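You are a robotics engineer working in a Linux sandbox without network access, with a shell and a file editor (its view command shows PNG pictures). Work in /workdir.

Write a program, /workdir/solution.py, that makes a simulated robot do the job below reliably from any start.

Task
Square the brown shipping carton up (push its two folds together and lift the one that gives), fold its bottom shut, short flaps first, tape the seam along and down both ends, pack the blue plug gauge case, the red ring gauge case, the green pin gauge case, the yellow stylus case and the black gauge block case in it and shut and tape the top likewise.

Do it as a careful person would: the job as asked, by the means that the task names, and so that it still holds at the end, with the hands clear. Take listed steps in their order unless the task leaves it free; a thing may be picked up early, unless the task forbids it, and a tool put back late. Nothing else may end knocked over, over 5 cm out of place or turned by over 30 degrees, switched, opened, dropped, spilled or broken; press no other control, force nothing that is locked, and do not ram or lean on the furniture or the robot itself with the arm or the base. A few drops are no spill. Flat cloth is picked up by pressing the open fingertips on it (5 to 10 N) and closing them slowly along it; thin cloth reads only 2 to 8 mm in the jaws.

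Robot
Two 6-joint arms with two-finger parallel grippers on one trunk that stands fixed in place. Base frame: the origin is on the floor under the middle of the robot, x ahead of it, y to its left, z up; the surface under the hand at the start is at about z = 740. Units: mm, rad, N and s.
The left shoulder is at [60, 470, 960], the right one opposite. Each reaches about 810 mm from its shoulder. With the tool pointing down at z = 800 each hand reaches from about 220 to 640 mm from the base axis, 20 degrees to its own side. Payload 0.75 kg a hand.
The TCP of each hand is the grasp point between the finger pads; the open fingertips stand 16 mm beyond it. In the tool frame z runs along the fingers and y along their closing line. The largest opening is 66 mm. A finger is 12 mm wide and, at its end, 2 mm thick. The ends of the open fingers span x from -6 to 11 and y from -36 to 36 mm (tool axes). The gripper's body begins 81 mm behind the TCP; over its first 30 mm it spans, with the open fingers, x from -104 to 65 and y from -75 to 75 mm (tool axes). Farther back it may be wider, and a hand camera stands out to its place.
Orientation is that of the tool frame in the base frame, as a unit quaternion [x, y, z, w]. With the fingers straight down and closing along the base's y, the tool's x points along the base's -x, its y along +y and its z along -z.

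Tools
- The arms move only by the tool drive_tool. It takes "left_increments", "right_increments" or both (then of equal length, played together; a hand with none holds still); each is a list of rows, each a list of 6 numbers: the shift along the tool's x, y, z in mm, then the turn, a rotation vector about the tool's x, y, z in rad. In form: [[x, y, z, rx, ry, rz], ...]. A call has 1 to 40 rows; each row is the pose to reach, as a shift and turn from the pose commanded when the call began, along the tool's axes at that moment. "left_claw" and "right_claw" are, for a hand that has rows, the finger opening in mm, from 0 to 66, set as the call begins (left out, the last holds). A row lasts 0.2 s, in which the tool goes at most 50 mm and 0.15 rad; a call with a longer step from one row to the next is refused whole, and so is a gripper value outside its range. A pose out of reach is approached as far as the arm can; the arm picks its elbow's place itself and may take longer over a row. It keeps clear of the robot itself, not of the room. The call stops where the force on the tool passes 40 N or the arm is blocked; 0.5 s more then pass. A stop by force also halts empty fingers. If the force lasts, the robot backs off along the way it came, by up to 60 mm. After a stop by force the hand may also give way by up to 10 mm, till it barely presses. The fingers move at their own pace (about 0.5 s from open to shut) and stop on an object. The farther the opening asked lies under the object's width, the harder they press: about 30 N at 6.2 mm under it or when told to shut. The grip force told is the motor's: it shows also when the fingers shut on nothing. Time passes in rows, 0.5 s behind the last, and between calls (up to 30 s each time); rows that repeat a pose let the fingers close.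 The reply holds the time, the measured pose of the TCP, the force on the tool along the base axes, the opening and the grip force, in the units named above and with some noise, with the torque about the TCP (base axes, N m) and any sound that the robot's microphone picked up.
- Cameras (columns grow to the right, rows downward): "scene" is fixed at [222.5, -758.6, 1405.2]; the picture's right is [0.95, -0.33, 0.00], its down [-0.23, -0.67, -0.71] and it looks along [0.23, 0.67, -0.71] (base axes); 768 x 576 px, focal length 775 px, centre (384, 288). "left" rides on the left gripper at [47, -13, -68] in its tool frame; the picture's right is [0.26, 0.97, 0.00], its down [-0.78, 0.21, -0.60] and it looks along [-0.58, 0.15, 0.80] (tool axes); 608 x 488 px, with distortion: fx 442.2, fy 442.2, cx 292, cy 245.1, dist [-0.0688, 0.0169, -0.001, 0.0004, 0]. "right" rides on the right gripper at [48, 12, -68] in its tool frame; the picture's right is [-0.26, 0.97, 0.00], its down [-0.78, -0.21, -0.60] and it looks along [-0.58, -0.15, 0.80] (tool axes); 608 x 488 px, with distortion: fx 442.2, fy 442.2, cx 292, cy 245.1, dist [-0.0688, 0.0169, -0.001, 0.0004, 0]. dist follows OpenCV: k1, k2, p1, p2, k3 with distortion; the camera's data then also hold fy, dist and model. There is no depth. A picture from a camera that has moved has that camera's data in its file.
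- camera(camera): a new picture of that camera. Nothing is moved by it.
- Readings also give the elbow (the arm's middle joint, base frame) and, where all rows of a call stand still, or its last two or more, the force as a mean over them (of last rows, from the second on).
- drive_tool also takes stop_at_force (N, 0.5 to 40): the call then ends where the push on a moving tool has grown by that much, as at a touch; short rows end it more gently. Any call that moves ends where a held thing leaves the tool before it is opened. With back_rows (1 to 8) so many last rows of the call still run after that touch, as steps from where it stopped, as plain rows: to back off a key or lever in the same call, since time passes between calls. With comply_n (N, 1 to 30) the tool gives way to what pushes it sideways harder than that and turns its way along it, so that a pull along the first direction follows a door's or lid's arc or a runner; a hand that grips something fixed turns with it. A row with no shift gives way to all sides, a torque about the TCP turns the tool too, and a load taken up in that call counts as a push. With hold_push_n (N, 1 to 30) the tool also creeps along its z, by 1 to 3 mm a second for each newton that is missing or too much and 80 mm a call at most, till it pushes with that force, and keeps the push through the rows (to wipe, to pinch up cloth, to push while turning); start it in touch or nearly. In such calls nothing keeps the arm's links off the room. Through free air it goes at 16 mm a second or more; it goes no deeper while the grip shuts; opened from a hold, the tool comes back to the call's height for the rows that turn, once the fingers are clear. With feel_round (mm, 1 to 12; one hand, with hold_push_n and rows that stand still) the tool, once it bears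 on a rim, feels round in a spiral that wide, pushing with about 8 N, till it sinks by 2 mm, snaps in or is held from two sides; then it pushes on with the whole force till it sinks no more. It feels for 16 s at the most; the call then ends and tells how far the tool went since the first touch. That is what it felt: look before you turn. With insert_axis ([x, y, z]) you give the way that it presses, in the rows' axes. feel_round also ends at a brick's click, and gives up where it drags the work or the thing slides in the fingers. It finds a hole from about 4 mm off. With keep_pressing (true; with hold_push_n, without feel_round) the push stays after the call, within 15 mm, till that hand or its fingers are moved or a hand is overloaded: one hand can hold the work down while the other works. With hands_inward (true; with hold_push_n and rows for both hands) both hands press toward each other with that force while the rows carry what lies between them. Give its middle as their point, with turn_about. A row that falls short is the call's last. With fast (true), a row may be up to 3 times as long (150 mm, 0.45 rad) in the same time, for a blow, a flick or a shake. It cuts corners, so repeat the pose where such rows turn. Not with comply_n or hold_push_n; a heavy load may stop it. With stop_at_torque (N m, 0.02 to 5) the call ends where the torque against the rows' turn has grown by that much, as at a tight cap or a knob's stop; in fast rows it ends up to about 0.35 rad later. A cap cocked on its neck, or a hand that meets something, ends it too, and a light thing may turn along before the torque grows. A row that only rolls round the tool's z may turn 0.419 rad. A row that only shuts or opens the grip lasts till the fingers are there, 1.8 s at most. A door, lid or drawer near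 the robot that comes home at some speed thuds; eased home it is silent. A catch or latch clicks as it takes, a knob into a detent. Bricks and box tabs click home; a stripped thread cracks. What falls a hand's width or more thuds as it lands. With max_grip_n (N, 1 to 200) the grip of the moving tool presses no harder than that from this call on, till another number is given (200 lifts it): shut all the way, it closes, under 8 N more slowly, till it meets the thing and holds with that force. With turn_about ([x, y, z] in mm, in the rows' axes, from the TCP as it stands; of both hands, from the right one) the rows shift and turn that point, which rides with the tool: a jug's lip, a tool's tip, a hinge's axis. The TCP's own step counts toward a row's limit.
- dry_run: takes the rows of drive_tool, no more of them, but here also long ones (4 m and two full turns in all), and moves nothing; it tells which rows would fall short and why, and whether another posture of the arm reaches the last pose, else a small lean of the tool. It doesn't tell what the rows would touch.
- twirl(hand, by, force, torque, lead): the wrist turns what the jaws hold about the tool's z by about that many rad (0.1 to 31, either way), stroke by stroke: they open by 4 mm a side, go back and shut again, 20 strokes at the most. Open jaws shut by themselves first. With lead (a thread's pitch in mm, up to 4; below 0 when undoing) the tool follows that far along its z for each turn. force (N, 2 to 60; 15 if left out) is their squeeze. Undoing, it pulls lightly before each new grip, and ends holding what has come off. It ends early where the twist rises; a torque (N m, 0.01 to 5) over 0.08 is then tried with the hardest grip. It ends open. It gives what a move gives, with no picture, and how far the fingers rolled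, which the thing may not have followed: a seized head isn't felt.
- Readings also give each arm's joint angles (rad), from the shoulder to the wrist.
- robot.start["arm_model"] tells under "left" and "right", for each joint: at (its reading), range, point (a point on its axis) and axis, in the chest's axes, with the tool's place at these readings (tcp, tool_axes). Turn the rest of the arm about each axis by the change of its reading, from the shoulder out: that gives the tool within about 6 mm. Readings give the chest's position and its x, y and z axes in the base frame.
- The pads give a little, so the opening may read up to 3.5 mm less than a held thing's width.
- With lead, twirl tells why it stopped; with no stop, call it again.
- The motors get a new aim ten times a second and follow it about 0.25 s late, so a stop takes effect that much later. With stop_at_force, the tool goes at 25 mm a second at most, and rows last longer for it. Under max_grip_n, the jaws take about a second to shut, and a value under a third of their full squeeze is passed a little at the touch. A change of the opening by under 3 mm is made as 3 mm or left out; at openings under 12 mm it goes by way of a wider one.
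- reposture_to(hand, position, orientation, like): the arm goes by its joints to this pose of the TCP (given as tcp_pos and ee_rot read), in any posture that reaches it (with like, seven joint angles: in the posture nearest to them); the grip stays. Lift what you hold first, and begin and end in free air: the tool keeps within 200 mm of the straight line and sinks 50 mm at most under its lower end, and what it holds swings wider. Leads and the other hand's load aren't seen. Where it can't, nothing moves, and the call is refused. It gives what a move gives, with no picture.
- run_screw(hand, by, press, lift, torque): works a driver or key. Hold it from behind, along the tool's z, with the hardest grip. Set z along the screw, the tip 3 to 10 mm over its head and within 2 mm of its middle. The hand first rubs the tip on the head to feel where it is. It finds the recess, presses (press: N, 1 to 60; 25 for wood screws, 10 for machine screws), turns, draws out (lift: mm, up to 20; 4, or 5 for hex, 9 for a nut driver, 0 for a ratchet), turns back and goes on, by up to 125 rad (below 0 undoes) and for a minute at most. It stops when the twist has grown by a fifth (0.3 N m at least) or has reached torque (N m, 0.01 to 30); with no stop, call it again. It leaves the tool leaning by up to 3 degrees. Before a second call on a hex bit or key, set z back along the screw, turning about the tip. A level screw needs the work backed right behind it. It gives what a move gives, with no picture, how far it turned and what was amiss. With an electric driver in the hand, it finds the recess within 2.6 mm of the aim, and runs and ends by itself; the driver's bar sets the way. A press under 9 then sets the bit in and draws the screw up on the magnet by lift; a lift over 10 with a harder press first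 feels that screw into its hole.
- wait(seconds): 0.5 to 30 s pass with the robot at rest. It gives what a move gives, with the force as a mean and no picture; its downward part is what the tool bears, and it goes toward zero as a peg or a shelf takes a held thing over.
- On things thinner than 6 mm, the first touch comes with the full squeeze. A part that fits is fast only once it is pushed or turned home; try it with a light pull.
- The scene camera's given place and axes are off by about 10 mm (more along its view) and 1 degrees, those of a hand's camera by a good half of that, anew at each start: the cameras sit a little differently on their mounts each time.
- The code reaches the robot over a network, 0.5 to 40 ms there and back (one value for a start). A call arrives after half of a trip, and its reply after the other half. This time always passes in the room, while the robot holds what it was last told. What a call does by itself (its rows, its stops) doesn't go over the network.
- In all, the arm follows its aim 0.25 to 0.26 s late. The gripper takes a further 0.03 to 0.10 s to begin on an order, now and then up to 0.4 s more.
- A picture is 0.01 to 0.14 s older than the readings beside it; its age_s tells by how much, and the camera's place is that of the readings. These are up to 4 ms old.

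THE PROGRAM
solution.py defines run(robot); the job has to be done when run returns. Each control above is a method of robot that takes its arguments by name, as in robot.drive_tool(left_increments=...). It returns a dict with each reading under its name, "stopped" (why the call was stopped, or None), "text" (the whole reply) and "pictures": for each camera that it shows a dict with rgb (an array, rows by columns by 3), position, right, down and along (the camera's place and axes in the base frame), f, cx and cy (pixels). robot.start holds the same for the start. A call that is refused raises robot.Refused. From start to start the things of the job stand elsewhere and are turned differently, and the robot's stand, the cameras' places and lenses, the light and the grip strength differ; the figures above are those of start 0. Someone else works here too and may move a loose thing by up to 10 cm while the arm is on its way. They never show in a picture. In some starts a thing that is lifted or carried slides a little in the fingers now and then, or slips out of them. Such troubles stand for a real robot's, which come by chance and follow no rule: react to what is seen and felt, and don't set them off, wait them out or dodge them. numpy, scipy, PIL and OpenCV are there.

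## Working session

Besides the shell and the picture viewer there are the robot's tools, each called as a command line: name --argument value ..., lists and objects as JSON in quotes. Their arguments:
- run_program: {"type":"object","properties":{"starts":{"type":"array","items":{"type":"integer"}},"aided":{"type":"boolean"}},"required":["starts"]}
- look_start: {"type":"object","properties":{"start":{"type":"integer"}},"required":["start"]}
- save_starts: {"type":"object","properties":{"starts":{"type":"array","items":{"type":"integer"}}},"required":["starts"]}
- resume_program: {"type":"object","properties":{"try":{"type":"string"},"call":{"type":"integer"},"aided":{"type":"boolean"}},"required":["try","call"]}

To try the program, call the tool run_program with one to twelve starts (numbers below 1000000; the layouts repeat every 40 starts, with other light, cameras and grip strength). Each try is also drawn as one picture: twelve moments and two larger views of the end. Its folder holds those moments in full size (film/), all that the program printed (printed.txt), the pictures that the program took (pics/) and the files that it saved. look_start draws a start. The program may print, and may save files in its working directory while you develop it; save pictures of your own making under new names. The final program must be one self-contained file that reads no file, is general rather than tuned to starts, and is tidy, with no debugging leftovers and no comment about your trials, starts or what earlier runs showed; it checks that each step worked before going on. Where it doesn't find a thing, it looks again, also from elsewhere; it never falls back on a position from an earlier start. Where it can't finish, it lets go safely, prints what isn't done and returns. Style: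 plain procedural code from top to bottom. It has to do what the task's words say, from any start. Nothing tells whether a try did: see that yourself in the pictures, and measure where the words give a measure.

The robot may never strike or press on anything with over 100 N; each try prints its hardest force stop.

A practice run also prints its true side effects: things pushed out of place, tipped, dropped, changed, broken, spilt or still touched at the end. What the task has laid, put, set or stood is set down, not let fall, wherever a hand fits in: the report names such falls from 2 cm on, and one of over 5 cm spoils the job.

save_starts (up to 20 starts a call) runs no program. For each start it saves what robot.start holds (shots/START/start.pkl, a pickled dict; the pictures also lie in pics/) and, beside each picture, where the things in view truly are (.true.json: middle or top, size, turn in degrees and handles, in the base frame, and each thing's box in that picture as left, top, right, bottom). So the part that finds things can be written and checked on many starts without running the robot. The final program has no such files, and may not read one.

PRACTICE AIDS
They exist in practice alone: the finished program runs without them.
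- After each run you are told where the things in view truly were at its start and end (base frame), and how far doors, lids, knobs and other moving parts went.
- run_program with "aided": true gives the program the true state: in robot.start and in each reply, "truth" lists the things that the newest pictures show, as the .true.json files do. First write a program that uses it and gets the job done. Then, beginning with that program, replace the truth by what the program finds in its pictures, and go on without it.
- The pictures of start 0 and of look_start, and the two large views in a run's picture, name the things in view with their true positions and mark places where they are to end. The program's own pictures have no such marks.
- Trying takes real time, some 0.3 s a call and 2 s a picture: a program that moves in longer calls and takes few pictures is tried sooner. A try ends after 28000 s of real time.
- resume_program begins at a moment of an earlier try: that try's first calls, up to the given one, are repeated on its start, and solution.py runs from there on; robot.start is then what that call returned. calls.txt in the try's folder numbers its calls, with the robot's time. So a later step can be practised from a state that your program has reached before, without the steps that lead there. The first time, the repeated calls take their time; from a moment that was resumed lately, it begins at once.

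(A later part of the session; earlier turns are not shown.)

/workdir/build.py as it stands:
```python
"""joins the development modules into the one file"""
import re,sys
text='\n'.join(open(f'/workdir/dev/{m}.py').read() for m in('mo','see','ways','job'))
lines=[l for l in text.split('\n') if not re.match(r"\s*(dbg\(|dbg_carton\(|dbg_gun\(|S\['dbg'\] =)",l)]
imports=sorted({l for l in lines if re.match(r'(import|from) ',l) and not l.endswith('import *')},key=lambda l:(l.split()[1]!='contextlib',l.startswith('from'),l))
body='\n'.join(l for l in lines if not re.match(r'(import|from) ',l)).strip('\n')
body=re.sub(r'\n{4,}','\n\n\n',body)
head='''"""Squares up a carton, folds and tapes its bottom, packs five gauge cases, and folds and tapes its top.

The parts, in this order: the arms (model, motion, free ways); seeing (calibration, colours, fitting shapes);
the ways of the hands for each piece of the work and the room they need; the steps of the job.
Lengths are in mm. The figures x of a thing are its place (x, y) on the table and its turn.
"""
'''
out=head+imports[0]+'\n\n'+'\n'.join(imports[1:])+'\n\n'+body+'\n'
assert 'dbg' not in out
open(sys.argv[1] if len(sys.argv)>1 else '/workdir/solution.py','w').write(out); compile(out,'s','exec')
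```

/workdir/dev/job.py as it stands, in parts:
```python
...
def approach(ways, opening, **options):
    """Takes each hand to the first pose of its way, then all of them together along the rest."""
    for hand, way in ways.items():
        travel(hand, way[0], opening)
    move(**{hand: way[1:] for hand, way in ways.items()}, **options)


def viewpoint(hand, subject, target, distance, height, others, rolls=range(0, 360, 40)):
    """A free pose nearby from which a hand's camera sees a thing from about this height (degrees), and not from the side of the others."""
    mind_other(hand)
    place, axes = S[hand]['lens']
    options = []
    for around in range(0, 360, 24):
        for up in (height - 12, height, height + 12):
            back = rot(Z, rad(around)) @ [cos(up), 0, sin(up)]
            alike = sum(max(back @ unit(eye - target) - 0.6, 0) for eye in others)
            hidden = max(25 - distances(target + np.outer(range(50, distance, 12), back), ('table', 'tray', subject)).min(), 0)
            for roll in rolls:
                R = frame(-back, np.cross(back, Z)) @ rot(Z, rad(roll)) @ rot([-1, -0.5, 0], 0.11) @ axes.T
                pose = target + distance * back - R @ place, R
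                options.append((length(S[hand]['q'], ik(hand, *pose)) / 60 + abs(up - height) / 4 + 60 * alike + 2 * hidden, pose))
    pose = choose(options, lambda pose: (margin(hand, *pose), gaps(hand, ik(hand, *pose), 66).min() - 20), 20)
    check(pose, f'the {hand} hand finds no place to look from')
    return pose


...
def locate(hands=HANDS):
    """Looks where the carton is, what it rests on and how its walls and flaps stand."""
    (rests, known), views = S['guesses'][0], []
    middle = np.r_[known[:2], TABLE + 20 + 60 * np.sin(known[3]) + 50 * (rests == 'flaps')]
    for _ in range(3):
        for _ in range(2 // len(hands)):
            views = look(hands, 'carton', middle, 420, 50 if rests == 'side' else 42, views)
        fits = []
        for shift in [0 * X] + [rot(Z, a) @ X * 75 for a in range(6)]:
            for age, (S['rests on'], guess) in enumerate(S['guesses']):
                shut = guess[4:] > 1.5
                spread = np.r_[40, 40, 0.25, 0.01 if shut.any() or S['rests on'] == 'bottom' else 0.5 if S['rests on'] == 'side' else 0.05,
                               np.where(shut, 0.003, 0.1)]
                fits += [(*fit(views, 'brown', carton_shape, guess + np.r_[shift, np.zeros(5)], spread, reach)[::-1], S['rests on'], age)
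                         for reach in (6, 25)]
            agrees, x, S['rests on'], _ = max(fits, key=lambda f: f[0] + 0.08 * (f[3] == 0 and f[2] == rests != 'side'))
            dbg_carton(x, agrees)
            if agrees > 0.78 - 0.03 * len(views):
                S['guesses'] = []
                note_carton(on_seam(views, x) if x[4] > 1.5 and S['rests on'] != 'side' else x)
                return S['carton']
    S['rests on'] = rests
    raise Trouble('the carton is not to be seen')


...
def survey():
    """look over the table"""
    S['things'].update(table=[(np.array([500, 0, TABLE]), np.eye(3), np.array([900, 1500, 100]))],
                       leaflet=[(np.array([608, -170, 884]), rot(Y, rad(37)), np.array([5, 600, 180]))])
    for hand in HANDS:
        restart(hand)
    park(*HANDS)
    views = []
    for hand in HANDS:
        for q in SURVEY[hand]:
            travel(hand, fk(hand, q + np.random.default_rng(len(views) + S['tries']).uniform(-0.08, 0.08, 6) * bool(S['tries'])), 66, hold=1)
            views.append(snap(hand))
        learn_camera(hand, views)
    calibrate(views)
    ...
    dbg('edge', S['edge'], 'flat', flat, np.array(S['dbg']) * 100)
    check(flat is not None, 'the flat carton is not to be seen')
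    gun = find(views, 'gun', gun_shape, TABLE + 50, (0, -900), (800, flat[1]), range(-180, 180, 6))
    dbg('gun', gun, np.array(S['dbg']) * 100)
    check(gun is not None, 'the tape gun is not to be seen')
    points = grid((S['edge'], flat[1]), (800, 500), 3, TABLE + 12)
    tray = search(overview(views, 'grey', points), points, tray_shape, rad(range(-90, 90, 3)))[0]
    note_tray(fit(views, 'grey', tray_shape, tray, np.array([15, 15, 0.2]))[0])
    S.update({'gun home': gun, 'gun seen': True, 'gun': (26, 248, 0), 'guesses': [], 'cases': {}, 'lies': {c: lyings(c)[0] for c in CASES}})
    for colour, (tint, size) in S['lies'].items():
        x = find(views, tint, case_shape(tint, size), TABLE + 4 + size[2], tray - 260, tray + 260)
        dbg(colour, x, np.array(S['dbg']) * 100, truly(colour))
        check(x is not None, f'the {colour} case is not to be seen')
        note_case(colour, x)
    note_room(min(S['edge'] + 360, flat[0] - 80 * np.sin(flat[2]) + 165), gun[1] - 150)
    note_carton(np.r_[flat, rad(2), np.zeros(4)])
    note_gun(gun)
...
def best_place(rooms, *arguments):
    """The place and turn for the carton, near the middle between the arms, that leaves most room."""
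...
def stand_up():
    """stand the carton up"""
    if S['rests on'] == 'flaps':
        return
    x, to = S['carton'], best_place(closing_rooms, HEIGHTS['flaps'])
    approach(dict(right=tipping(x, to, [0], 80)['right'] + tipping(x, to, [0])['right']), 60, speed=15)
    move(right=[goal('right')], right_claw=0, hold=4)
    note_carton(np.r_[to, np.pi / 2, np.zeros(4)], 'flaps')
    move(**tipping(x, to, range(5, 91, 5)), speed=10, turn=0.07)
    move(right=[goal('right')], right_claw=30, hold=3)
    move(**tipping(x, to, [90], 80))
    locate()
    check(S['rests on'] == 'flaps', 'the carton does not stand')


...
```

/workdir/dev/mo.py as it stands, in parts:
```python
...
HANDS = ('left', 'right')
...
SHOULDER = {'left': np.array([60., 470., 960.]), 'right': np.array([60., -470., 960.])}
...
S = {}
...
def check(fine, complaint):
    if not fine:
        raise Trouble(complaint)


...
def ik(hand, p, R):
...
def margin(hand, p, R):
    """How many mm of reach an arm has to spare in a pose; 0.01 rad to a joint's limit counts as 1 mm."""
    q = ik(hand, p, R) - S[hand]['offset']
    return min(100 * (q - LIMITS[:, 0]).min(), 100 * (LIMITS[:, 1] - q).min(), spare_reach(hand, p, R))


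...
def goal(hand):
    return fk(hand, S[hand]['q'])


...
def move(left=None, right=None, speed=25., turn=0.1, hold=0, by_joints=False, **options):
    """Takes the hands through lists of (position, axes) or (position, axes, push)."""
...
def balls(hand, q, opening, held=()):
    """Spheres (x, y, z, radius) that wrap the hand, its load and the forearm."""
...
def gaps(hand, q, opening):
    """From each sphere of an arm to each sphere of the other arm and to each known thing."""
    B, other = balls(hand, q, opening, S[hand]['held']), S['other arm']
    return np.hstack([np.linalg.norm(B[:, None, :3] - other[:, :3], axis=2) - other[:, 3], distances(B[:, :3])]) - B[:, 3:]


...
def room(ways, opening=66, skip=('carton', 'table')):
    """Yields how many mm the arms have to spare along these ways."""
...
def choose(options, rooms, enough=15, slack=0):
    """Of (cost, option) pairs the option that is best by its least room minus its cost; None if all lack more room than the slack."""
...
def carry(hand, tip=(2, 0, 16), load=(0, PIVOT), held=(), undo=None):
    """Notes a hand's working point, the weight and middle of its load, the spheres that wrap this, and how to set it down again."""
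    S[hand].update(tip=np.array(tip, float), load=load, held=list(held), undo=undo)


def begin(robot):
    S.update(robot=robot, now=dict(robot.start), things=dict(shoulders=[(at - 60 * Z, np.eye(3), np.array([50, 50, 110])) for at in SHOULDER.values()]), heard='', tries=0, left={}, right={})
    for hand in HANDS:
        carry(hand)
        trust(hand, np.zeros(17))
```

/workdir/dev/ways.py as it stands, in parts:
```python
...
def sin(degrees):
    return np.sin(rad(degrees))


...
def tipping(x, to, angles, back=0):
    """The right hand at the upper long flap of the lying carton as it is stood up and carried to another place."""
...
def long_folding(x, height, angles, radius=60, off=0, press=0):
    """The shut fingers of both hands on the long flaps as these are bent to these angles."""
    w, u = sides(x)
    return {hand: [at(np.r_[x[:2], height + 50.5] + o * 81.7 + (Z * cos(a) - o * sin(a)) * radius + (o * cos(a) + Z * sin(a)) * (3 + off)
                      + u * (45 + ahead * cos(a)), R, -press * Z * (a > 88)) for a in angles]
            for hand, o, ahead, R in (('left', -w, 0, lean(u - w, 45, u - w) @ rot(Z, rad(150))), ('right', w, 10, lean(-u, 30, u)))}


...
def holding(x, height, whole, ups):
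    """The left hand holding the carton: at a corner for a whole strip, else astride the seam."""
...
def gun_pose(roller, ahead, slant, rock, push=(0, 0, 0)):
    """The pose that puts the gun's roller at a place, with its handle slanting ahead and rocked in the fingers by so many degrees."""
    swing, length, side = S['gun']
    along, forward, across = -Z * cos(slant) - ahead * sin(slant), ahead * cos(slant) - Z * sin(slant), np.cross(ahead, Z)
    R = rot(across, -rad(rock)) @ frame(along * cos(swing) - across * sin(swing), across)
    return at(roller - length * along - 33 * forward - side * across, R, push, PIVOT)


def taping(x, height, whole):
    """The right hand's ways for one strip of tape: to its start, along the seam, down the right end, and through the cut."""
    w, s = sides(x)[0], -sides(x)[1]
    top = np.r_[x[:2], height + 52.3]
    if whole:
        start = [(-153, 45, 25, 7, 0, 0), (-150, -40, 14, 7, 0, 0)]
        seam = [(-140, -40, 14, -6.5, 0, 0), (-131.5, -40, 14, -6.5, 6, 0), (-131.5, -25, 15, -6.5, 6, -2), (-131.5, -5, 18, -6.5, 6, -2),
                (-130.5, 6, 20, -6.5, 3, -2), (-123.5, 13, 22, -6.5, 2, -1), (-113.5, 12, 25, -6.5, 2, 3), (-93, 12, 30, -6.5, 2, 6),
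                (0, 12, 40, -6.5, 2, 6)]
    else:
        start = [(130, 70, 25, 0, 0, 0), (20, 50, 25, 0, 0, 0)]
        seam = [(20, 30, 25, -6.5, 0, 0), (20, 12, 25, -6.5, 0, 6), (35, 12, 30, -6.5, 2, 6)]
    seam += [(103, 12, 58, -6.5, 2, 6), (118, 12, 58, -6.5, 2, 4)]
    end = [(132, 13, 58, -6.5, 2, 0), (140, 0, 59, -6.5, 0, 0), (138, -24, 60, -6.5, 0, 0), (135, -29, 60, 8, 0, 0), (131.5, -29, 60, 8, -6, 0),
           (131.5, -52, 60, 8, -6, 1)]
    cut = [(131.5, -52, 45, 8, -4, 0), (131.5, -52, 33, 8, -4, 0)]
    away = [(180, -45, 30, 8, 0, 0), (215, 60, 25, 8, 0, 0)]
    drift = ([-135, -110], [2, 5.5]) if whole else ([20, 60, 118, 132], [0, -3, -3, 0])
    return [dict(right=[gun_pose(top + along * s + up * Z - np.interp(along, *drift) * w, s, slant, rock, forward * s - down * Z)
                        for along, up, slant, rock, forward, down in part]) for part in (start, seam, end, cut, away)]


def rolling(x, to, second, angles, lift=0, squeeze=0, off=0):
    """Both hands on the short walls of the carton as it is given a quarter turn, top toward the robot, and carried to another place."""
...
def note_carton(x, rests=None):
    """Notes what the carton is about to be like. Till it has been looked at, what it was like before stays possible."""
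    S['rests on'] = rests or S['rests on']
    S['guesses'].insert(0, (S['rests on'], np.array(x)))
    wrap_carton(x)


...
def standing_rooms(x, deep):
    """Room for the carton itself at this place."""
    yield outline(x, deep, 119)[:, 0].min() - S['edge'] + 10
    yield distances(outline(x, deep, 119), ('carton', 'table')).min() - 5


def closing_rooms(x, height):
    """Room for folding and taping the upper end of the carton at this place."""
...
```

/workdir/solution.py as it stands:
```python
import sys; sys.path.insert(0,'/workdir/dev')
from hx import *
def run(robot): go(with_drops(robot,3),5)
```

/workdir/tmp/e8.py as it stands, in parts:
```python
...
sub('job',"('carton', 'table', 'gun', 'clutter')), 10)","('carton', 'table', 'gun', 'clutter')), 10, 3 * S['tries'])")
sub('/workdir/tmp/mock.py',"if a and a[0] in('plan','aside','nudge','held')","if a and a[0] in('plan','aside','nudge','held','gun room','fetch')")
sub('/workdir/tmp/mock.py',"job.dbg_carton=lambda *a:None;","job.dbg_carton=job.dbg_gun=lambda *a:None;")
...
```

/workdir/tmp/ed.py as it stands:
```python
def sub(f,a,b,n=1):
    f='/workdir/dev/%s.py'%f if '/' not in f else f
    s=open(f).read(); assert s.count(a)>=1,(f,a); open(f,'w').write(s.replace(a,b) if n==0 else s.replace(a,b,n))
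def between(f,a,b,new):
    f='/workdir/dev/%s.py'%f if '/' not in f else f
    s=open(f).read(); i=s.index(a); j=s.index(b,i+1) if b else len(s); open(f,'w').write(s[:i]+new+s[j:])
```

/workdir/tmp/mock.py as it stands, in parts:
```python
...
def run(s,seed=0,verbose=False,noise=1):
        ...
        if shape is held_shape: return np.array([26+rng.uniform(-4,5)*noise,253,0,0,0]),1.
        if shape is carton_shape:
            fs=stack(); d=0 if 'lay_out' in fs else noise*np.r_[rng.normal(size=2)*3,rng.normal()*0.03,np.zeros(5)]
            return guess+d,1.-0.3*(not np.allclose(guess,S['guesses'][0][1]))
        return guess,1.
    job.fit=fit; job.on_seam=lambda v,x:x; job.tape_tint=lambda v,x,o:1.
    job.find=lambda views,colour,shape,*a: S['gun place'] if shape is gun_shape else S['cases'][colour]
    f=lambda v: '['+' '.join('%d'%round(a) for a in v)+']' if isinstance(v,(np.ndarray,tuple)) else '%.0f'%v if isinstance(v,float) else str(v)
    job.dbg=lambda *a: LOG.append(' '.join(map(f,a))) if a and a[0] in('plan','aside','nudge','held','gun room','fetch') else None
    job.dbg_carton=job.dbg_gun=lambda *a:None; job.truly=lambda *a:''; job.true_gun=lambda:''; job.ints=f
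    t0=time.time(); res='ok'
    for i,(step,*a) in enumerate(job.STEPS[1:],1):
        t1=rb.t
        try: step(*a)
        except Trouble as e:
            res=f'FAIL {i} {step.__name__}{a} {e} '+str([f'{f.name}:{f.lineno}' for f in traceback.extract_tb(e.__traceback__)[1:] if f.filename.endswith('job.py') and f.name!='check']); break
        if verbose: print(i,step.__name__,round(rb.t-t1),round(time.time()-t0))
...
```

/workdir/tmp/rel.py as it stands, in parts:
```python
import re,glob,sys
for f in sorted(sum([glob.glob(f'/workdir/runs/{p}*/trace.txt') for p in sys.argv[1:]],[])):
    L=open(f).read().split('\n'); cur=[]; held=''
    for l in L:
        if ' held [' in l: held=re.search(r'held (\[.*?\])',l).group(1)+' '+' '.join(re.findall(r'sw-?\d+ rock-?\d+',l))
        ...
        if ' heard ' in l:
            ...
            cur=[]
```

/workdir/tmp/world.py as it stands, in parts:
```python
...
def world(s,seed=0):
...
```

View /workdir/start0/pics/000_scene.png

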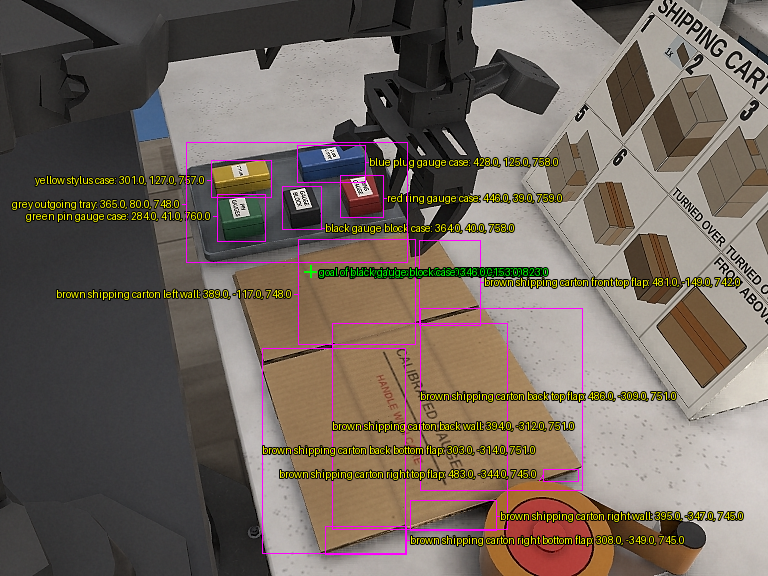

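```bash
cd /workdir; mkdir -p old/v5; cp dev/*.py old/v5/; cat > tmp/e1.py <<'E'
from ed import *
sub('ways',"33 * forward - side * across, R","33 * forward + side * across, R")
sub('ways',"    drift = ([-135, -110], [2, 5.5]) if whole else ([20, 60, 118, 132], [0, -3, -3, 0])\n","    drift = [-135, -110], [4, 11] if whole else [6.5, 6.5]\n")
sub('mo',"""    S.update(robot=robot, now=dict(robot.start), things=dict(shoulders=[(at - 60 * Z, np.eye(3), np.array([50, 50, 110])) for at in SHOULDER.values()]), heard='', tries=0, left={}, right={})
""","""    S.update(robot=robot, now=dict(robot.start), heard='', tries=0, left={}, right={}, things=dict(
        shoulders=[(at - 60 * Z, np.eye(3), np.array([50, 50, 110])) for at in SHOULDER.values()],
        trunk=[(1000 * Z, np.eye(3), np.array([110, 190, 300]))]))
""")
sub('job',"else 0.5 if S['rests on'] == 'side' else 0.05,","else 0.5 if S['rests on'] == 'side' else 0.1,")
between('job',"    x, to = S['carton'], best_place(closing_rooms, HEIGHTS['flaps'])","    move(right=[goal('right')], right_claw=30, hold=3)",
'''    x, best = S['carton'], best_place(closing_rooms, HEIGHTS['flaps'])
    clear = np.r_[max(x[0], 350 + 115 * abs(np.sin(x[2]))), x[1:3]]
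    # Dragged far to the right by a long flap, the carton would fold up again; the rest of the way it is drawn by a short one.
    to = choose([(max(x[1] - y - 40, 0) / 5 + abs(y - best[1]) / 50, np.r_[best[0], y, best[2]]) for y in np.linspace(best[1], x[1], 9)],
                lambda to: [*standing_rooms(to, 84), *room(tipping(clear, to, [30, 60, 90]))], 8, 20)
    check(to is not None, 'there is no room to stand the carton up')
    dbg('stand at', to[:2], clear[0] - x[0])
    approach(dict(right=tipping(x, to, [0], 80)['right'] + tipping(x, to, [0])['right']), 60, speed=15)
    move(right=[goal('right')], right_claw=0, hold=4)
    note_carton(np.r_[to, np.pi / 2, np.zeros(4)], 'flaps')
    move(**tipping(clear, to, range(0, 91, 5)), speed=10, turn=0.07)
''')
sub('job',"S.update({'gun home': gun, 'gun seen': True,","S.update({'gun home': gun, 'gun seen': True, 'taped': False,")
sub('/workdir/tmp/mock.py',"('plan','aside',","('stand at','plan','aside',")
E
cd tmp; python3 e1.py; cat world.py | head -40; (python3 mock.py $(seq 0 9) > mock.log &); (python3 mock.py $(seq 10 19) > mock1.log &); (python3 mock.py $(seq 20 29) > mock2.log &);  python3 mock.py $(seq 30 39) > mock3.log; sleep 20; nproc; cat mock.log mock1.log mock2.log mock3.log | sed 's/; held[^;]*//g; s/; gun room[^;]*//g' | cut -c1-200
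```

```text
import sys,pickle; sys.path.insert(0,'/workdir/dev')
from ways import *
from lib import carton_truth
np.set_printoptions(precision=2,suppress=True,linewidth=200)
K=pickle.load(open('/workdir/tmp/layouts.pkl','rb'))
class Rb: start={}
def world(s,seed=0):
    begin(Rb); S['gun']=(26,253,0); T=K[s]; rng=np.random.default_rng(s+100*seed)
    S['now'].update(left_gripper_width=66,right_gripper_width=66)
    C,R,th=carton_truth(list(T.values())); u=-R[:,0]; w=R[:,1]
    x=np.r_[(C-80*u)[:2],np.arctan2(w[1],w[0]),rad(2),np.zeros(4)]
    S['edge']=C[0]-200; note_room(C[0]+165,C[1]-500); S["flaps"]=np.zeros((2,4)); S['rests on']='side'; S['cases']={}; S['lies']={c:lyings(c)[0] for c in CASES}
    for c in CASES:
        t=[t for k,t in T.items() if k.startswith(c) and 'case' in k][0]
        S['cases'][c]=np.r_[t['centre'][:2],rad(t['yaw']+(90 if c!='black' else 0))]
    if 'grey outgoing tray' in T: t=T['grey outgoing tray']; tr=np.r_[t['centre'][:2],rad(t['yaw']+90)]
    else:
        b=S['cases']['black']; A=rot(Z,b[2]+np.pi/2); tr=np.r_[b[:2]+A[:2,1]*40,b[2]+np.pi/2]
    S['tray']=tr; note_tray(tr); [note_case(c,S['cases'][c]) for c in CASES]
    if 'red tape gun' in T:
        t=T['red tape gun']; g=np.r_[(t['centre']+rot(Z,rad(t['yaw']))@[35,9,0])[:2],rad(t['yaw'])]; note_gun(g)
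    else:
        while 1:
            a=rad(rng.uniform(-15,15)); g=np.r_[(C+[25,-355,0]+np.r_[rng.uniform(-40,40),rng.uniform(-25,25),0]+rot(Z,a)@[35,9,0])[:2],a]; note_gun(g)
            if distances(outline(x,131,197),[k for k in S['things'] if k!='gun']).min()>4: break
    S['gun place']=g
    return x
2
0 FAIL 3 stand_up[] there is no room for the carton ['stand_up:315', 'best_place:306'] T100 cpu40 | gun room 27; plan [30 -70] 0 0 -8; plan [0 0] 0 0 -8
1 FAIL 3 stand_up[] there is no room for the carton ['stand_up:315', 'best_place:306'] T104 cpu14 | gun room 33; plan [-45 -50] 24 0 2; plan [0 0] 0 0 2
2 FAIL 2 square[] the carton does not come to lie where there is room to square it ['square:276', 'lay_out:271'] T30 cpu48 | gun room 24
3 FAIL 2 square[] the carton does not come to lie where there is room to square it ['square:276', 'lay_out:271'] T30 cpu72 | gun room 15
4 FAIL 3 stand_up[] there is no room for the carton ['stand_up:315', 'best_place:306'] T84 cpu4 | gun room 26; plan [0 0] 0 0 5
5 FAIL 2 square[] the carton does not come to lie where there is room to square it ['square:276', 'lay_out:271'] T29 cpu65 | gun room 10
6 FAIL 3 stand_up[] there is no room for the carton ['stand_up:315', 'best_place:306'] T101 cpu18 | gun room 23; plan [-15 -60] 24 0 -6; plan [0 0] 0 0 -6
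7 FAIL 3 stand_up[] there is no room for the carton ['stand_up:315', 'best_place:306'] T98 cpu2 | gun room 21; plan [-45 -20] 0 16 12; plan [0 0] 0 16 12
8 FAIL 2 square[] the carton does not come to lie where there is room to square it ['square:276', 'lay_out:271'] T28 cpu9 | gun room 21
9 FAIL 2 square[] the carton does not come to lie where there is room to square it ['square:276', 'lay_out:271'] T32 cpu35 | gun room 31
10 FAIL 3 stand_up[] there is no room for the carton ['stand_up:315', 'best_place:306'] T103 cpu15 | gun room 18; plan [-15 -60] 12 0 0; plan [0 0] 0 0 0
11 FAIL 2 square[] the carton does not come to lie where there is room to square it ['square:276', 'lay_out:271'] T28 cpu53 | gun room 19
12 FAIL 3 stand_up[] there is no room for the carton ['stand_up:315', 'best_place:306'] T94 cpu7 | gun room 23; plan [30 -20] 0 0 9; plan [0 0] 0 0 9
13 FAIL 2 square[] the carton does not come to lie where there is room to square it ['square:276', 'lay_out:271'] T67 cpu27 | gun room 34; plan [-60 -70] 24 16 -9; plan [0 -70] 24 16 -9; plan [0 20] 2
14 FAIL 3 stand_up[] there is no room for the carton ['stand_up:315', 'best_place:306'] T110 cpu15 | gun room 21; plan [-60 -40] 24 0 10; plan [0 0] 0 0 10
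15 FAIL 3 stand_up[] there is no room for the carton ['stand_up:315', 'best_place:306'] T116 cpu12 | gun room 20; plan [-45 -30] 24 8 10; plan [0 -30] 24 8 10; plan [0 0] 0 8 10
16 FAIL 3 stand_up[] there is no room for the carton ['stand_up:315', 'best_place:306'] T108 cpu13 | gun room 25; plan [30 -40] 24 16 6; plan [0 0] 0 16 6
17 FAIL 2 square[] the carton does not come to lie where there is room to square it ['square:276', 'lay_out:271'] T28 cpu36 | gun room 19
18 FAIL 3 stand_up[] there is no room for the carton ['stand_up:315', 'best_place:306'] T119 cpu16 | gun room 34; plan [-90 -50] 24 0 9; plan [0 -50] 24 0 9; plan [0 0] 0 0 9
19 FAIL 3 stand_up[] there is no room for the carton ['stand_up:315', 'best_place:306'] T95 cpu9 | gun room 17; plan [30 -20] 0 0 9; plan [0 0] 0 0 12
20 FAIL 3 stand_up[] there is no room for the carton ['stand_up:315', 'best_place:306'] T105 cpu8 | gun room 20; plan [0 -10] 12 8 8; plan [0 0] 0 8 8
21 FAIL 2 square[] the carton does not come to lie where there is room to square it ['square:276', 'lay_out:271'] T39 cpu31 | gun room 24; plan [60 0] 0 0 -14
22 FAIL 3 stand_up[] there is no room for the carton ['stand_up:315', 'best_place:306'] T82 cpu8 | gun room 22; plan [0 0] 0 0 1
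23 FAIL 3 stand_up[] there is no room for the carton ['stand_up:315', 'best_place:306'] T100 cpu12 | gun room 24; plan [0 0] 12 0 9; plan [0 0] 0 0 9
24 FAIL 2 square[] the carton does not come to lie where there is room to square it ['square:276', 'lay_out:271'] T28 cpu49 | gun room 17
25 FAIL 2 square[] the carton does not come to lie where there is room to square it ['square:276', 'lay_out:271'] T29 cpu35 | gun room 2
26 FAIL 3 stand_up[] there is no room for the carton ['stand_up:315', 'best_place:306'] T102 cpu27 | gun room 2; plan [15 -70] 0 0 -10; plan [0 0] 0 0 -10
27 FAIL 2 square[] the carton does not come to lie where there is room to square it ['square:276', 'lay_out:271'] T31 cpu10 | gun room 2
28 FAIL 3 stand_up[] there is no room for the carton ['stand_up:315', 'best_place:306'] T104 cpu41 | gun room 11; plan [-15 -60] 12 0 -4; plan [0 0] 0 0 -4
29 FAIL 2 square[] the carton does not come to lie where there is room to square it ['square:276', 'lay_out:271'] T29 cpu25 | gun room 3
30 FAIL 2 square[] the carton does not come to lie where there is room to square it ['square:276', 'lay_out:271'] T27 cpu37 | gun room 14
31 FAIL 2 square[] the carton does not come to lie where there is room to square it ['square:276', 'lay_out:271'] T30 cpu66 | gun room 11
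32 FAIL 2 square[] the carton does not come to lie where there is room to square it ['square:276', 'lay_out:271'] T29 cpu33 | gun room 8
33 FAIL 3 stand_up[] there is no room for the carton ['stand_up:315', 'best_place:306'] T99 cpu12 | gun room 13; plan [15 -10] 12 0 10; plan [0 0] 0 0 10
34 FAIL 2 square[] the carton does not come to lie where there is room to square it ['square:276', 'lay_out:271'] T30 cpu41 | gun room 21
35 FAIL 2 square[] the carton does not come to lie where there is room to square it ['square:276', 'lay_out:271'] T30 cpu53 | gun room 16
36 FAIL 2 square[] the carton does not come to lie where there is room to square it ['square:276', 'lay_out:271'] T44 cpu34 | gun room 11; plan [-30 -20] 24 0 -13
37 FAIL 2 square[] the carton does not come to lie where there is room to square it ['square:276', 'lay_out:271'] T31 cpu31 | gun room 18
38 FAIL 3 stand_up[] there is no room for the carton ['stand_up:315', 'best_place:306'] T109 cpu24 | gun room 14; plan [-30 -80] 24 0 -8; plan [0 0] 0 0 -8
39 FAIL 2 square[] the carton does not come to lie where there is room to square it ['square:276', 'lay_out:271'] T30 cpu31 | gun room 12
```

```bash
cd /workdir/tmp; cat > d1.py <<'E'
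from world import *
x=world(4); S['things'].pop('gun'); 
p=np.array([385,-165,0.]); h=HEIGHTS['flaps']
print(np.array(list(closing_rooms(p,h))).round())
for hand,way in list(long_folding(p,h,[95,0,-40]).items())+list(holding(p,h,True,[0]).items())+list(rolling(p,p,False,[0]).items()):
    for pose in way: print(hand,balls(hand,ik(hand,*pose[:2]),0)[-5:,:3].round().tolist())
E
python3 d1.py
```

```text
[ 12.  63.  55.  51.  96.  65.  22.  28.  24.  28.  32.  44.  68.  92.  93.  66.  63.  56.  60.  63.  67.  71.  78.  94. 118. 194. 181. 181.  59.  60.  64.  53.  53.  57. 183. 175. 161. 154. 154.
 147.  73.  89. 167. 189.  78.  48. 199. 209.  40.  33.  43.  67.  63.  69.  80.  87.  64.  64.  73.  86. 169. 183. 189. 190.  39.  49.  55.  53.  71.  85.  75.  58.  19.   7. -19. -33. 158. 160.
 168. 178.  53.  59.  94.  95.  21.  23.  -5.  -1.  20.  38.  25. 135. 161.]
left [[254.0, -12.0, 1071.0], [227.0, 55.0, 1093.0], [200.0, 121.0, 1115.0], [174.0, 188.0, 1137.0], [147.0, 254.0, 1159.0]]
left [[191.0, -12.0, 1133.0], [172.0, 59.0, 1147.0], [152.0, 130.0, 1160.0], [133.0, 202.0, 1174.0], [114.0, 273.0, 1188.0]]
left [[153.0, -12.0, 1117.0], [139.0, 59.0, 1136.0], [125.0, 131.0, 1154.0], [112.0, 202.0, 1173.0], [98.0, 273.0, 1191.0]]
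right [[407.0, -231.0, 1105.0], [350.0, -269.0, 1136.0], [294.0, -308.0, 1167.0], [238.0, -347.0, 1197.0], [181.0, -386.0, 1228.0]]
right [[470.0, -220.0, 1168.0], [406.0, -258.0, 1177.0], [343.0, -297.0, 1186.0], [279.0, -336.0, 1196.0], [216.0, -375.0, 1205.0]]
right [[508.0, -222.0, 1152.0], [442.0, -258.0, 1158.0], [377.0, -294.0, 1166.0], [312.0, -331.0, 1173.0], [246.0, -367.0, 1180.0]]
left [[196.0, 33.0, 1039.0], [177.0, 95.0, 1077.0], [157.0, 156.0, 1116.0], [138.0, 218.0, 1154.0], [119.0, 280.0, 1192.0]]
left [[473.0, 164.0, 874.0], [427.0, 198.0, 923.0], [381.0, 232.0, 971.0], [336.0, 266.0, 1020.0], [290.0, 300.0, 1069.0]]
right [[473.0, -494.0, 874.0], [433.0, -492.0, 938.0], [394.0, -489.0, 1001.0], [354.0, -487.0, 1065.0], [315.0, -485.0, 1129.0]]
```

```bash
cd /workdir/tmp; sed -i 's/np.array(\[110, 190, 300\])/np.array([50, 190, 300])/' ../dev/mo.py; (python3 mock.py $(seq 0 19) > mock.log &); python3 mock.py $(seq 20 39) > mock2.log; sleep 25; cat mock.log mock2.log | sed 's/; held[^;]*//g; s/; gun room[^;]*//g; s/gun room [0-9]*;//; s/plan \[0 0\] 0//' | cut -c1-170
```

```text
0 ok T1034 cpu46 |  plan [-15 -10] 12 0 -6;  0 -6; stand at [385 -165] 21; aside [0 -120]
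1 ok T1153 cpu15 |  plan [-60 -60] 0 0 1;  0 1; stand at [400 -145] 0; aside [0 0]
2 FAIL 2 square[] the carton does not come to lie where there is room to square it ['square:276', 'lay_out:271'] T63 cpu22 |  plan [-45 -70] 24 0 -11; plan [0 30] 24 16 6
3 ok T1109 cpu15 |  plan [30 -20] 0 0 4;  0 4; stand at [385 -165] 0; aside [0 -60]
4 ok T1122 cpu15 |   0 5; stand at [385 -165] 0; aside [0 -90]
5 ok T1120 cpu11 |  plan [0 -40] 0 16 7;  16 7; stand at [385 -165] 0; aside [0 0]
6 ok T1075 cpu19 |  plan [30 -40] 12 0 -1;  0 -1; stand at [385 -165] 0; aside [0 0]
7 ok T1084 cpu10 |  plan [-75 -20] 0 0 11;  0 11; stand at [400 -180] 0; aside [0 0]
8 FAIL 2 square[] the carton does not come to lie where there is room to square it ['square:276', 'lay_out:271'] T28 cpu9 | gun room 21
9 ok T1136 cpu13 |  plan [-30 -60] 0 16 6;  16 6; stand at [385 -165] 0; aside [0 -30]
10 FAIL 14 fold[] no free way for the left arm ['fold:370', 'fold_long:353', 'approach:23'] T751 cpu34 |  plan [0 -50] 0 16 4;  16 4; stand at [370 -195] 3; aside [0 -120
11 FAIL 2 square[] the carton does not come to lie where there is room to square it ['square:276', 'lay_out:271'] T43 cpu24 |  plan [-15 0] 12 0 -12
12 ok T1108 cpu21 |  plan [30 -20] 0 0 9;  0 9; stand at [385 -165] 0; aside [0 -90]
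13 ok T1119 cpu19 |  plan [0 -10] 24 16 1; plan [-60 -20] 12 0 10;  0 10; stand at [385 -165] 0; aside [0 -90]
14 ok T1112 cpu12 |   0 2; stand at [385 -165] 0; aside [0 -60]
15 FAIL 14 fold[] no free way for the left arm ['fold:370', 'fold_long:353', 'approach:23'] T781 cpu14 |  plan [-15 -10] 12 16 9;  16 9; stand at [385 -201] 0; aside [0 -
16 ok T1114 cpu17 |  plan [-15 -10] 12 8 8;  8 8; stand at [385 -165] 0; aside [0 -90]
17 FAIL 2 square[] the carton does not come to lie where there is room to square it ['square:276', 'lay_out:271'] T28 cpu17 | gun room 19
18 FAIL 14 fold[] no free way for the left arm ['fold:370', 'fold_long:353', 'approach:23'] T826 cpu22 |  plan [-90 -40] 12 16 12;  16 12; stand at [385 -180] 0; aside [0
19 ok T1105 cpu15 |   0 4; stand at [385 -165] 0; aside [0 0]
20 ok T1047 cpu23 |  plan [-30 -10] 12 0 10;  0 10; stand at [385 -180] 0; aside [30 -90]
21 ok T1017 cpu32 |   0 -7; stand at [385 -180] 23; aside [0 -120]
22 ok T1122 cpu11 |  plan [-30 0] 0 0 9;  0 12; stand at [385 -165] 0; aside [0 0]
23 ok T1105 cpu11 |   8 3; stand at [385 -165] 0; aside [0 0]
24 ok T1126 cpu33 |  plan [-15 -50] 24 0 -10;  0 -10; stand at [385 -165] 31; aside [0 0]
25 ok T1094 cpu19 |  plan [30 -60] 12 0 -4;  0 -4; stand at [385 -165] 0; aside [0 0]
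26 ok T1077 cpu10 |  plan [45 -20] 0 0 6;  0 6; stand at [370 -150] 0; aside [0 0]
27 FAIL 2 square[] the carton does not come to lie where there is room to square it ['square:276', 'lay_out:271'] T31 cpu4 | gun room 2
28 ok T1122 cpu10 |  plan [0 -30] 0 0 8;  0 8; stand at [385 -165] 0; aside [0 0]
29 FAIL 2 square[] the carton does not come to lie where there is room to square it ['square:276', 'lay_out:271'] T38 cpu15 |  plan [60 0] 0 8 -14
30 FAIL 2 square[] the carton does not come to lie where there is room to square it ['square:276', 'lay_out:271'] T27 cpu17 | gun room 14
31 FAIL 14 fold[] no free way for the left arm ['fold:370', 'fold_long:353', 'approach:23'] T832 cpu22 |  plan [30 -30] 0 0 4;  0 4; stand at [385 -159] 0; aside [0 0]
32 ok T1064 cpu16 |  plan [15 -50] 0 0 -5;  0 -5; stand at [370 -150] 0; aside [0 0]
33 ok T1095 cpu15 |   0 4; stand at [385 -159] 0; aside [0 0]
34 FAIL 2 square[] the carton does not come to lie where there is room to square it ['square:276', 'lay_out:271'] T30 cpu19 | gun room 21
35 ok T1143 cpu16 |  plan [15 -50] 0 0 0;  0 0; stand at [385 -153] 0; aside [0 0]
36 ok T1087 cpu25 |  plan [-15 -20] 12 0 5;  0 5; stand at [385 -165] 5; aside [0 -60]
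37 FAIL 14 fold[] no free way for the left arm ['fold:370', 'fold_long:353', 'approach:23'] T914 cpu14 |  plan [-30 -60] 24 16 5;  16 5; stand at [385 -165] 10; aside [0 
38 ok T1134 cpu20 |  plan [-30 -70] 12 0 -1;  0 -1; stand at [385 -165] 13; aside [0 0]
39 ok T1134 cpu24 |  plan [0 -60] 12 0 -4;  0 -4; stand at [385 -165] 0; aside [0 0]
```

```bash
cd /workdir/tmp; cat > e2.py <<'E'
from ed import *
between('mo',"    S.update(robot=robot, now=dict(robot.start), heard=''","    for hand in HANDS:\n        carry(hand)","""    S.update(robot=robot, now=dict(robot.start), heard='', tries=0, left={}, right={},
             things=dict(shoulders=[(at - 60 * Z, np.eye(3), np.array([50, 50, 110])) for at in SHOULDER.values()]))
""")
sub('job',"lambda pose: (margin(hand, *pose), gaps(hand, ik(hand, *pose), 66).min() - 20), 20)","lambda pose: (margin(hand, *pose), pose[0][0] - 110, gaps(hand, ik(hand, *pose), 66).min() - 20), 20)")
E
python3 e2.py; (python3 mock.py $(seq 0 19) > mock.log &); python3 mock.py $(seq 20 39) > mock2.log; sleep 25; cat mock.log mock2.log | sed 's/; held[^;]*//g; s/; gun room[^;]*//g; s/gun room [0-9]*;//; s/plan \[0 0\] 0//' | cut -c1-170
```

```text
0 ok T1028 cpu30 |  plan [15 -40] 0 0 11;  0 11; stand at [385 -165] 0; aside [0 -120]
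1 ok T1166 cpu11 |  plan [-90 -60] 0 0 13;  0 13; stand at [400 -145] 0; aside [0 0]
2 ok T1201 cpu18 |  plan [-105 -60] 24 0 13;  0 13; stand at [400 -100] 0; aside [0 -60]
3 ok T1110 cpu12 |  plan [-75 -20] 0 0 11;  0 11; stand at [385 -165] 0; aside [0 -60]
4 ok T1129 cpu14 |   0 5; stand at [385 -165] 0; aside [0 -90]
5 ok T1125 cpu9 |  plan [-60 -40] 0 0 10;  0 10; stand at [385 -165] 0; aside [0 0]
6 ok T1058 cpu9 |   0 10; stand at [385 -165] 0; aside [0 0]
7 ok T1079 cpu8 |  plan [-75 -20] 0 0 11;  0 11; stand at [400 -180] 0; aside [0 0]
8 ok T1168 cpu10 |  plan [0 -10] 0 0 10;  0 10; stand at [355 -73] 19; aside [0 0]
9 ok T1142 cpu10 |  plan [-60 -30] 0 8 13;  8 13; stand at [385 -152] 0; aside [0 -30]
10 ok T1010 cpu30 |   0 10; stand at [370 -195] 3; aside [0 -120]
11 ok T1042 cpu10 |   0 8; stand at [385 -165] 0; aside [0 0]
12 ok T1123 cpu20 |  plan [-75 -30] 0 0 11;  0 11; stand at [385 -165] 0; aside [0 -90]
13 ok T1097 cpu18 |  plan [-30 0] 24 8 6;  8 6; stand at [385 -165] 0; aside [0 -90]
14 ok T1126 cpu11 |   0 2; stand at [385 -165] 0; aside [0 -60]
15 ok T1052 cpu12 |  plan [-15 0] 12 8 8;  8 8; stand at [340 -210] 0; aside [0 -30]
16 ok T1133 cpu17 |  plan [-60 -20] 12 0 9;  0 9; stand at [385 -165] 0; aside [0 -90]
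17 ok T1051 cpu10 |  plan [0 -20] 0 0 2;  0 2; stand at [385 -165] 0; aside [0 0]
18 ok T1093 cpu24 |  plan [-105 -30] 12 8 11;  8 3; stand at [385 -180] 0; aside [0 -90]
20 ok T1037 cpu21 |  plan [-90 -10] 0 0 9;  0 9; stand at [385 -180] 6; aside [30 -90]
21 ok T1010 cpu22 |   0 5; stand at [385 -180] 23; aside [0 -120]
22 ok T1124 cpu9 |  plan [-30 0] 0 0 9;  0 12; stand at [385 -165] 0; aside [0 0]
23 ok T1111 cpu9 |   16 11; stand at [385 -165] 0; aside [0 0]
24 ok T1083 cpu9 |  plan [-30 -20] 0 0 11;  0 11; stand at [385 -141] 0; aside [0 0]
25 ok T1072 cpu10 |  plan [15 -20] 0 0 8;  0 8; stand at [385 -165] 0; aside [0 0]
26 ok T1083 cpu9 |  plan [15 -40] 0 0 12;  0 12; stand at [370 -165] 17; aside [0 0]
27 ok T1224 cpu19 |  plan [45 -30] 24 0 4;  0 4; stand at [355 -66] 33; aside [0 -60]
28 ok T1130 cpu8 |  plan [-15 -20] 0 0 11;  0 11; stand at [385 -160] 0; aside [0 0]
29 ok T1090 cpu10 |  plan [30 -50] 12 8 9;  8 10; stand at [385 -165] 0; aside [0 0]
30 ok T1133 cpu8 |   0 4; stand at [385 -87] 0; aside [0 0]
31 ok T1109 cpu20 |  plan [-15 -30] 0 0 10;  0 10; stand at [385 -159] 0; aside [0 0]
32 ok T1040 cpu9 |   0 5; stand at [370 -165] 15; aside [0 0]
33 ok T1097 cpu15 |   0 7; stand at [385 -159] 0; aside [0 0]
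34 ok T1200 cpu16 |  plan [-45 -50] 12 0 13;  0 13; stand at [370 -91] 5; aside [0 -30]
35 ok T1169 cpu10 |  plan [-75 -40] 0 0 10;  0 10; stand at [385 -143] 0; aside [0 0]
36 ok T1068 cpu23 |   8 10; stand at [385 -165] 0; aside [0 -60]
37 ok T1195 cpu13 |  plan [-30 -30] 0 0 10;  0 10; stand at [385 -130] 0; aside [0 -30]
38 ok T1118 cpu11 |   0 4; stand at [385 -141] 0; aside [0 0]
39 ok T1136 cpu12 |   0 4; stand at [385 -142] 0; aside [0 0]
```

```bash
cd /workdir; tail -1 tmp/mock.log | cut -c1-100; python3 build.py; wc solution.py; head -20 solution.py; python3 -m pyflakes solution.py 2>&1 | head
```

```text
19 ok T1111 cpu17 | gun room 17; gun room 20; plan [0 0] 0 0 4; stand at [385 -165] 0; gun room 20; 
 1879 12855 91014 solution.py
"""Squares up a carton, folds and tapes its bottom, packs five gauge cases, and folds and tapes its top.

The parts, in this order: the arms (model, motion, free ways); seeing (calibration, colours, fitting shapes);
the ways of the hands for each piece of the work and the room they need; the steps of the job.
Lengths are in mm. The figures x of a thing are its place (x, y) on the table and its turn.
"""
from contextlib import suppress

import cv2
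import numpy as np
from scipy.ndimage import map_coordinates
from scipy.optimize import least_squares
from scipy.sparse import coo_matrix
from scipy.sparse.csgraph import connected_components
from scipy.spatial.transform import Rotation

X, Y, Z = np.eye(3)
rad = np.radians
HANDS = ('left', 'right')
SIDE = {'left': -1.0, 'right': 1.0}
python3.13: No module named pyflakes
```

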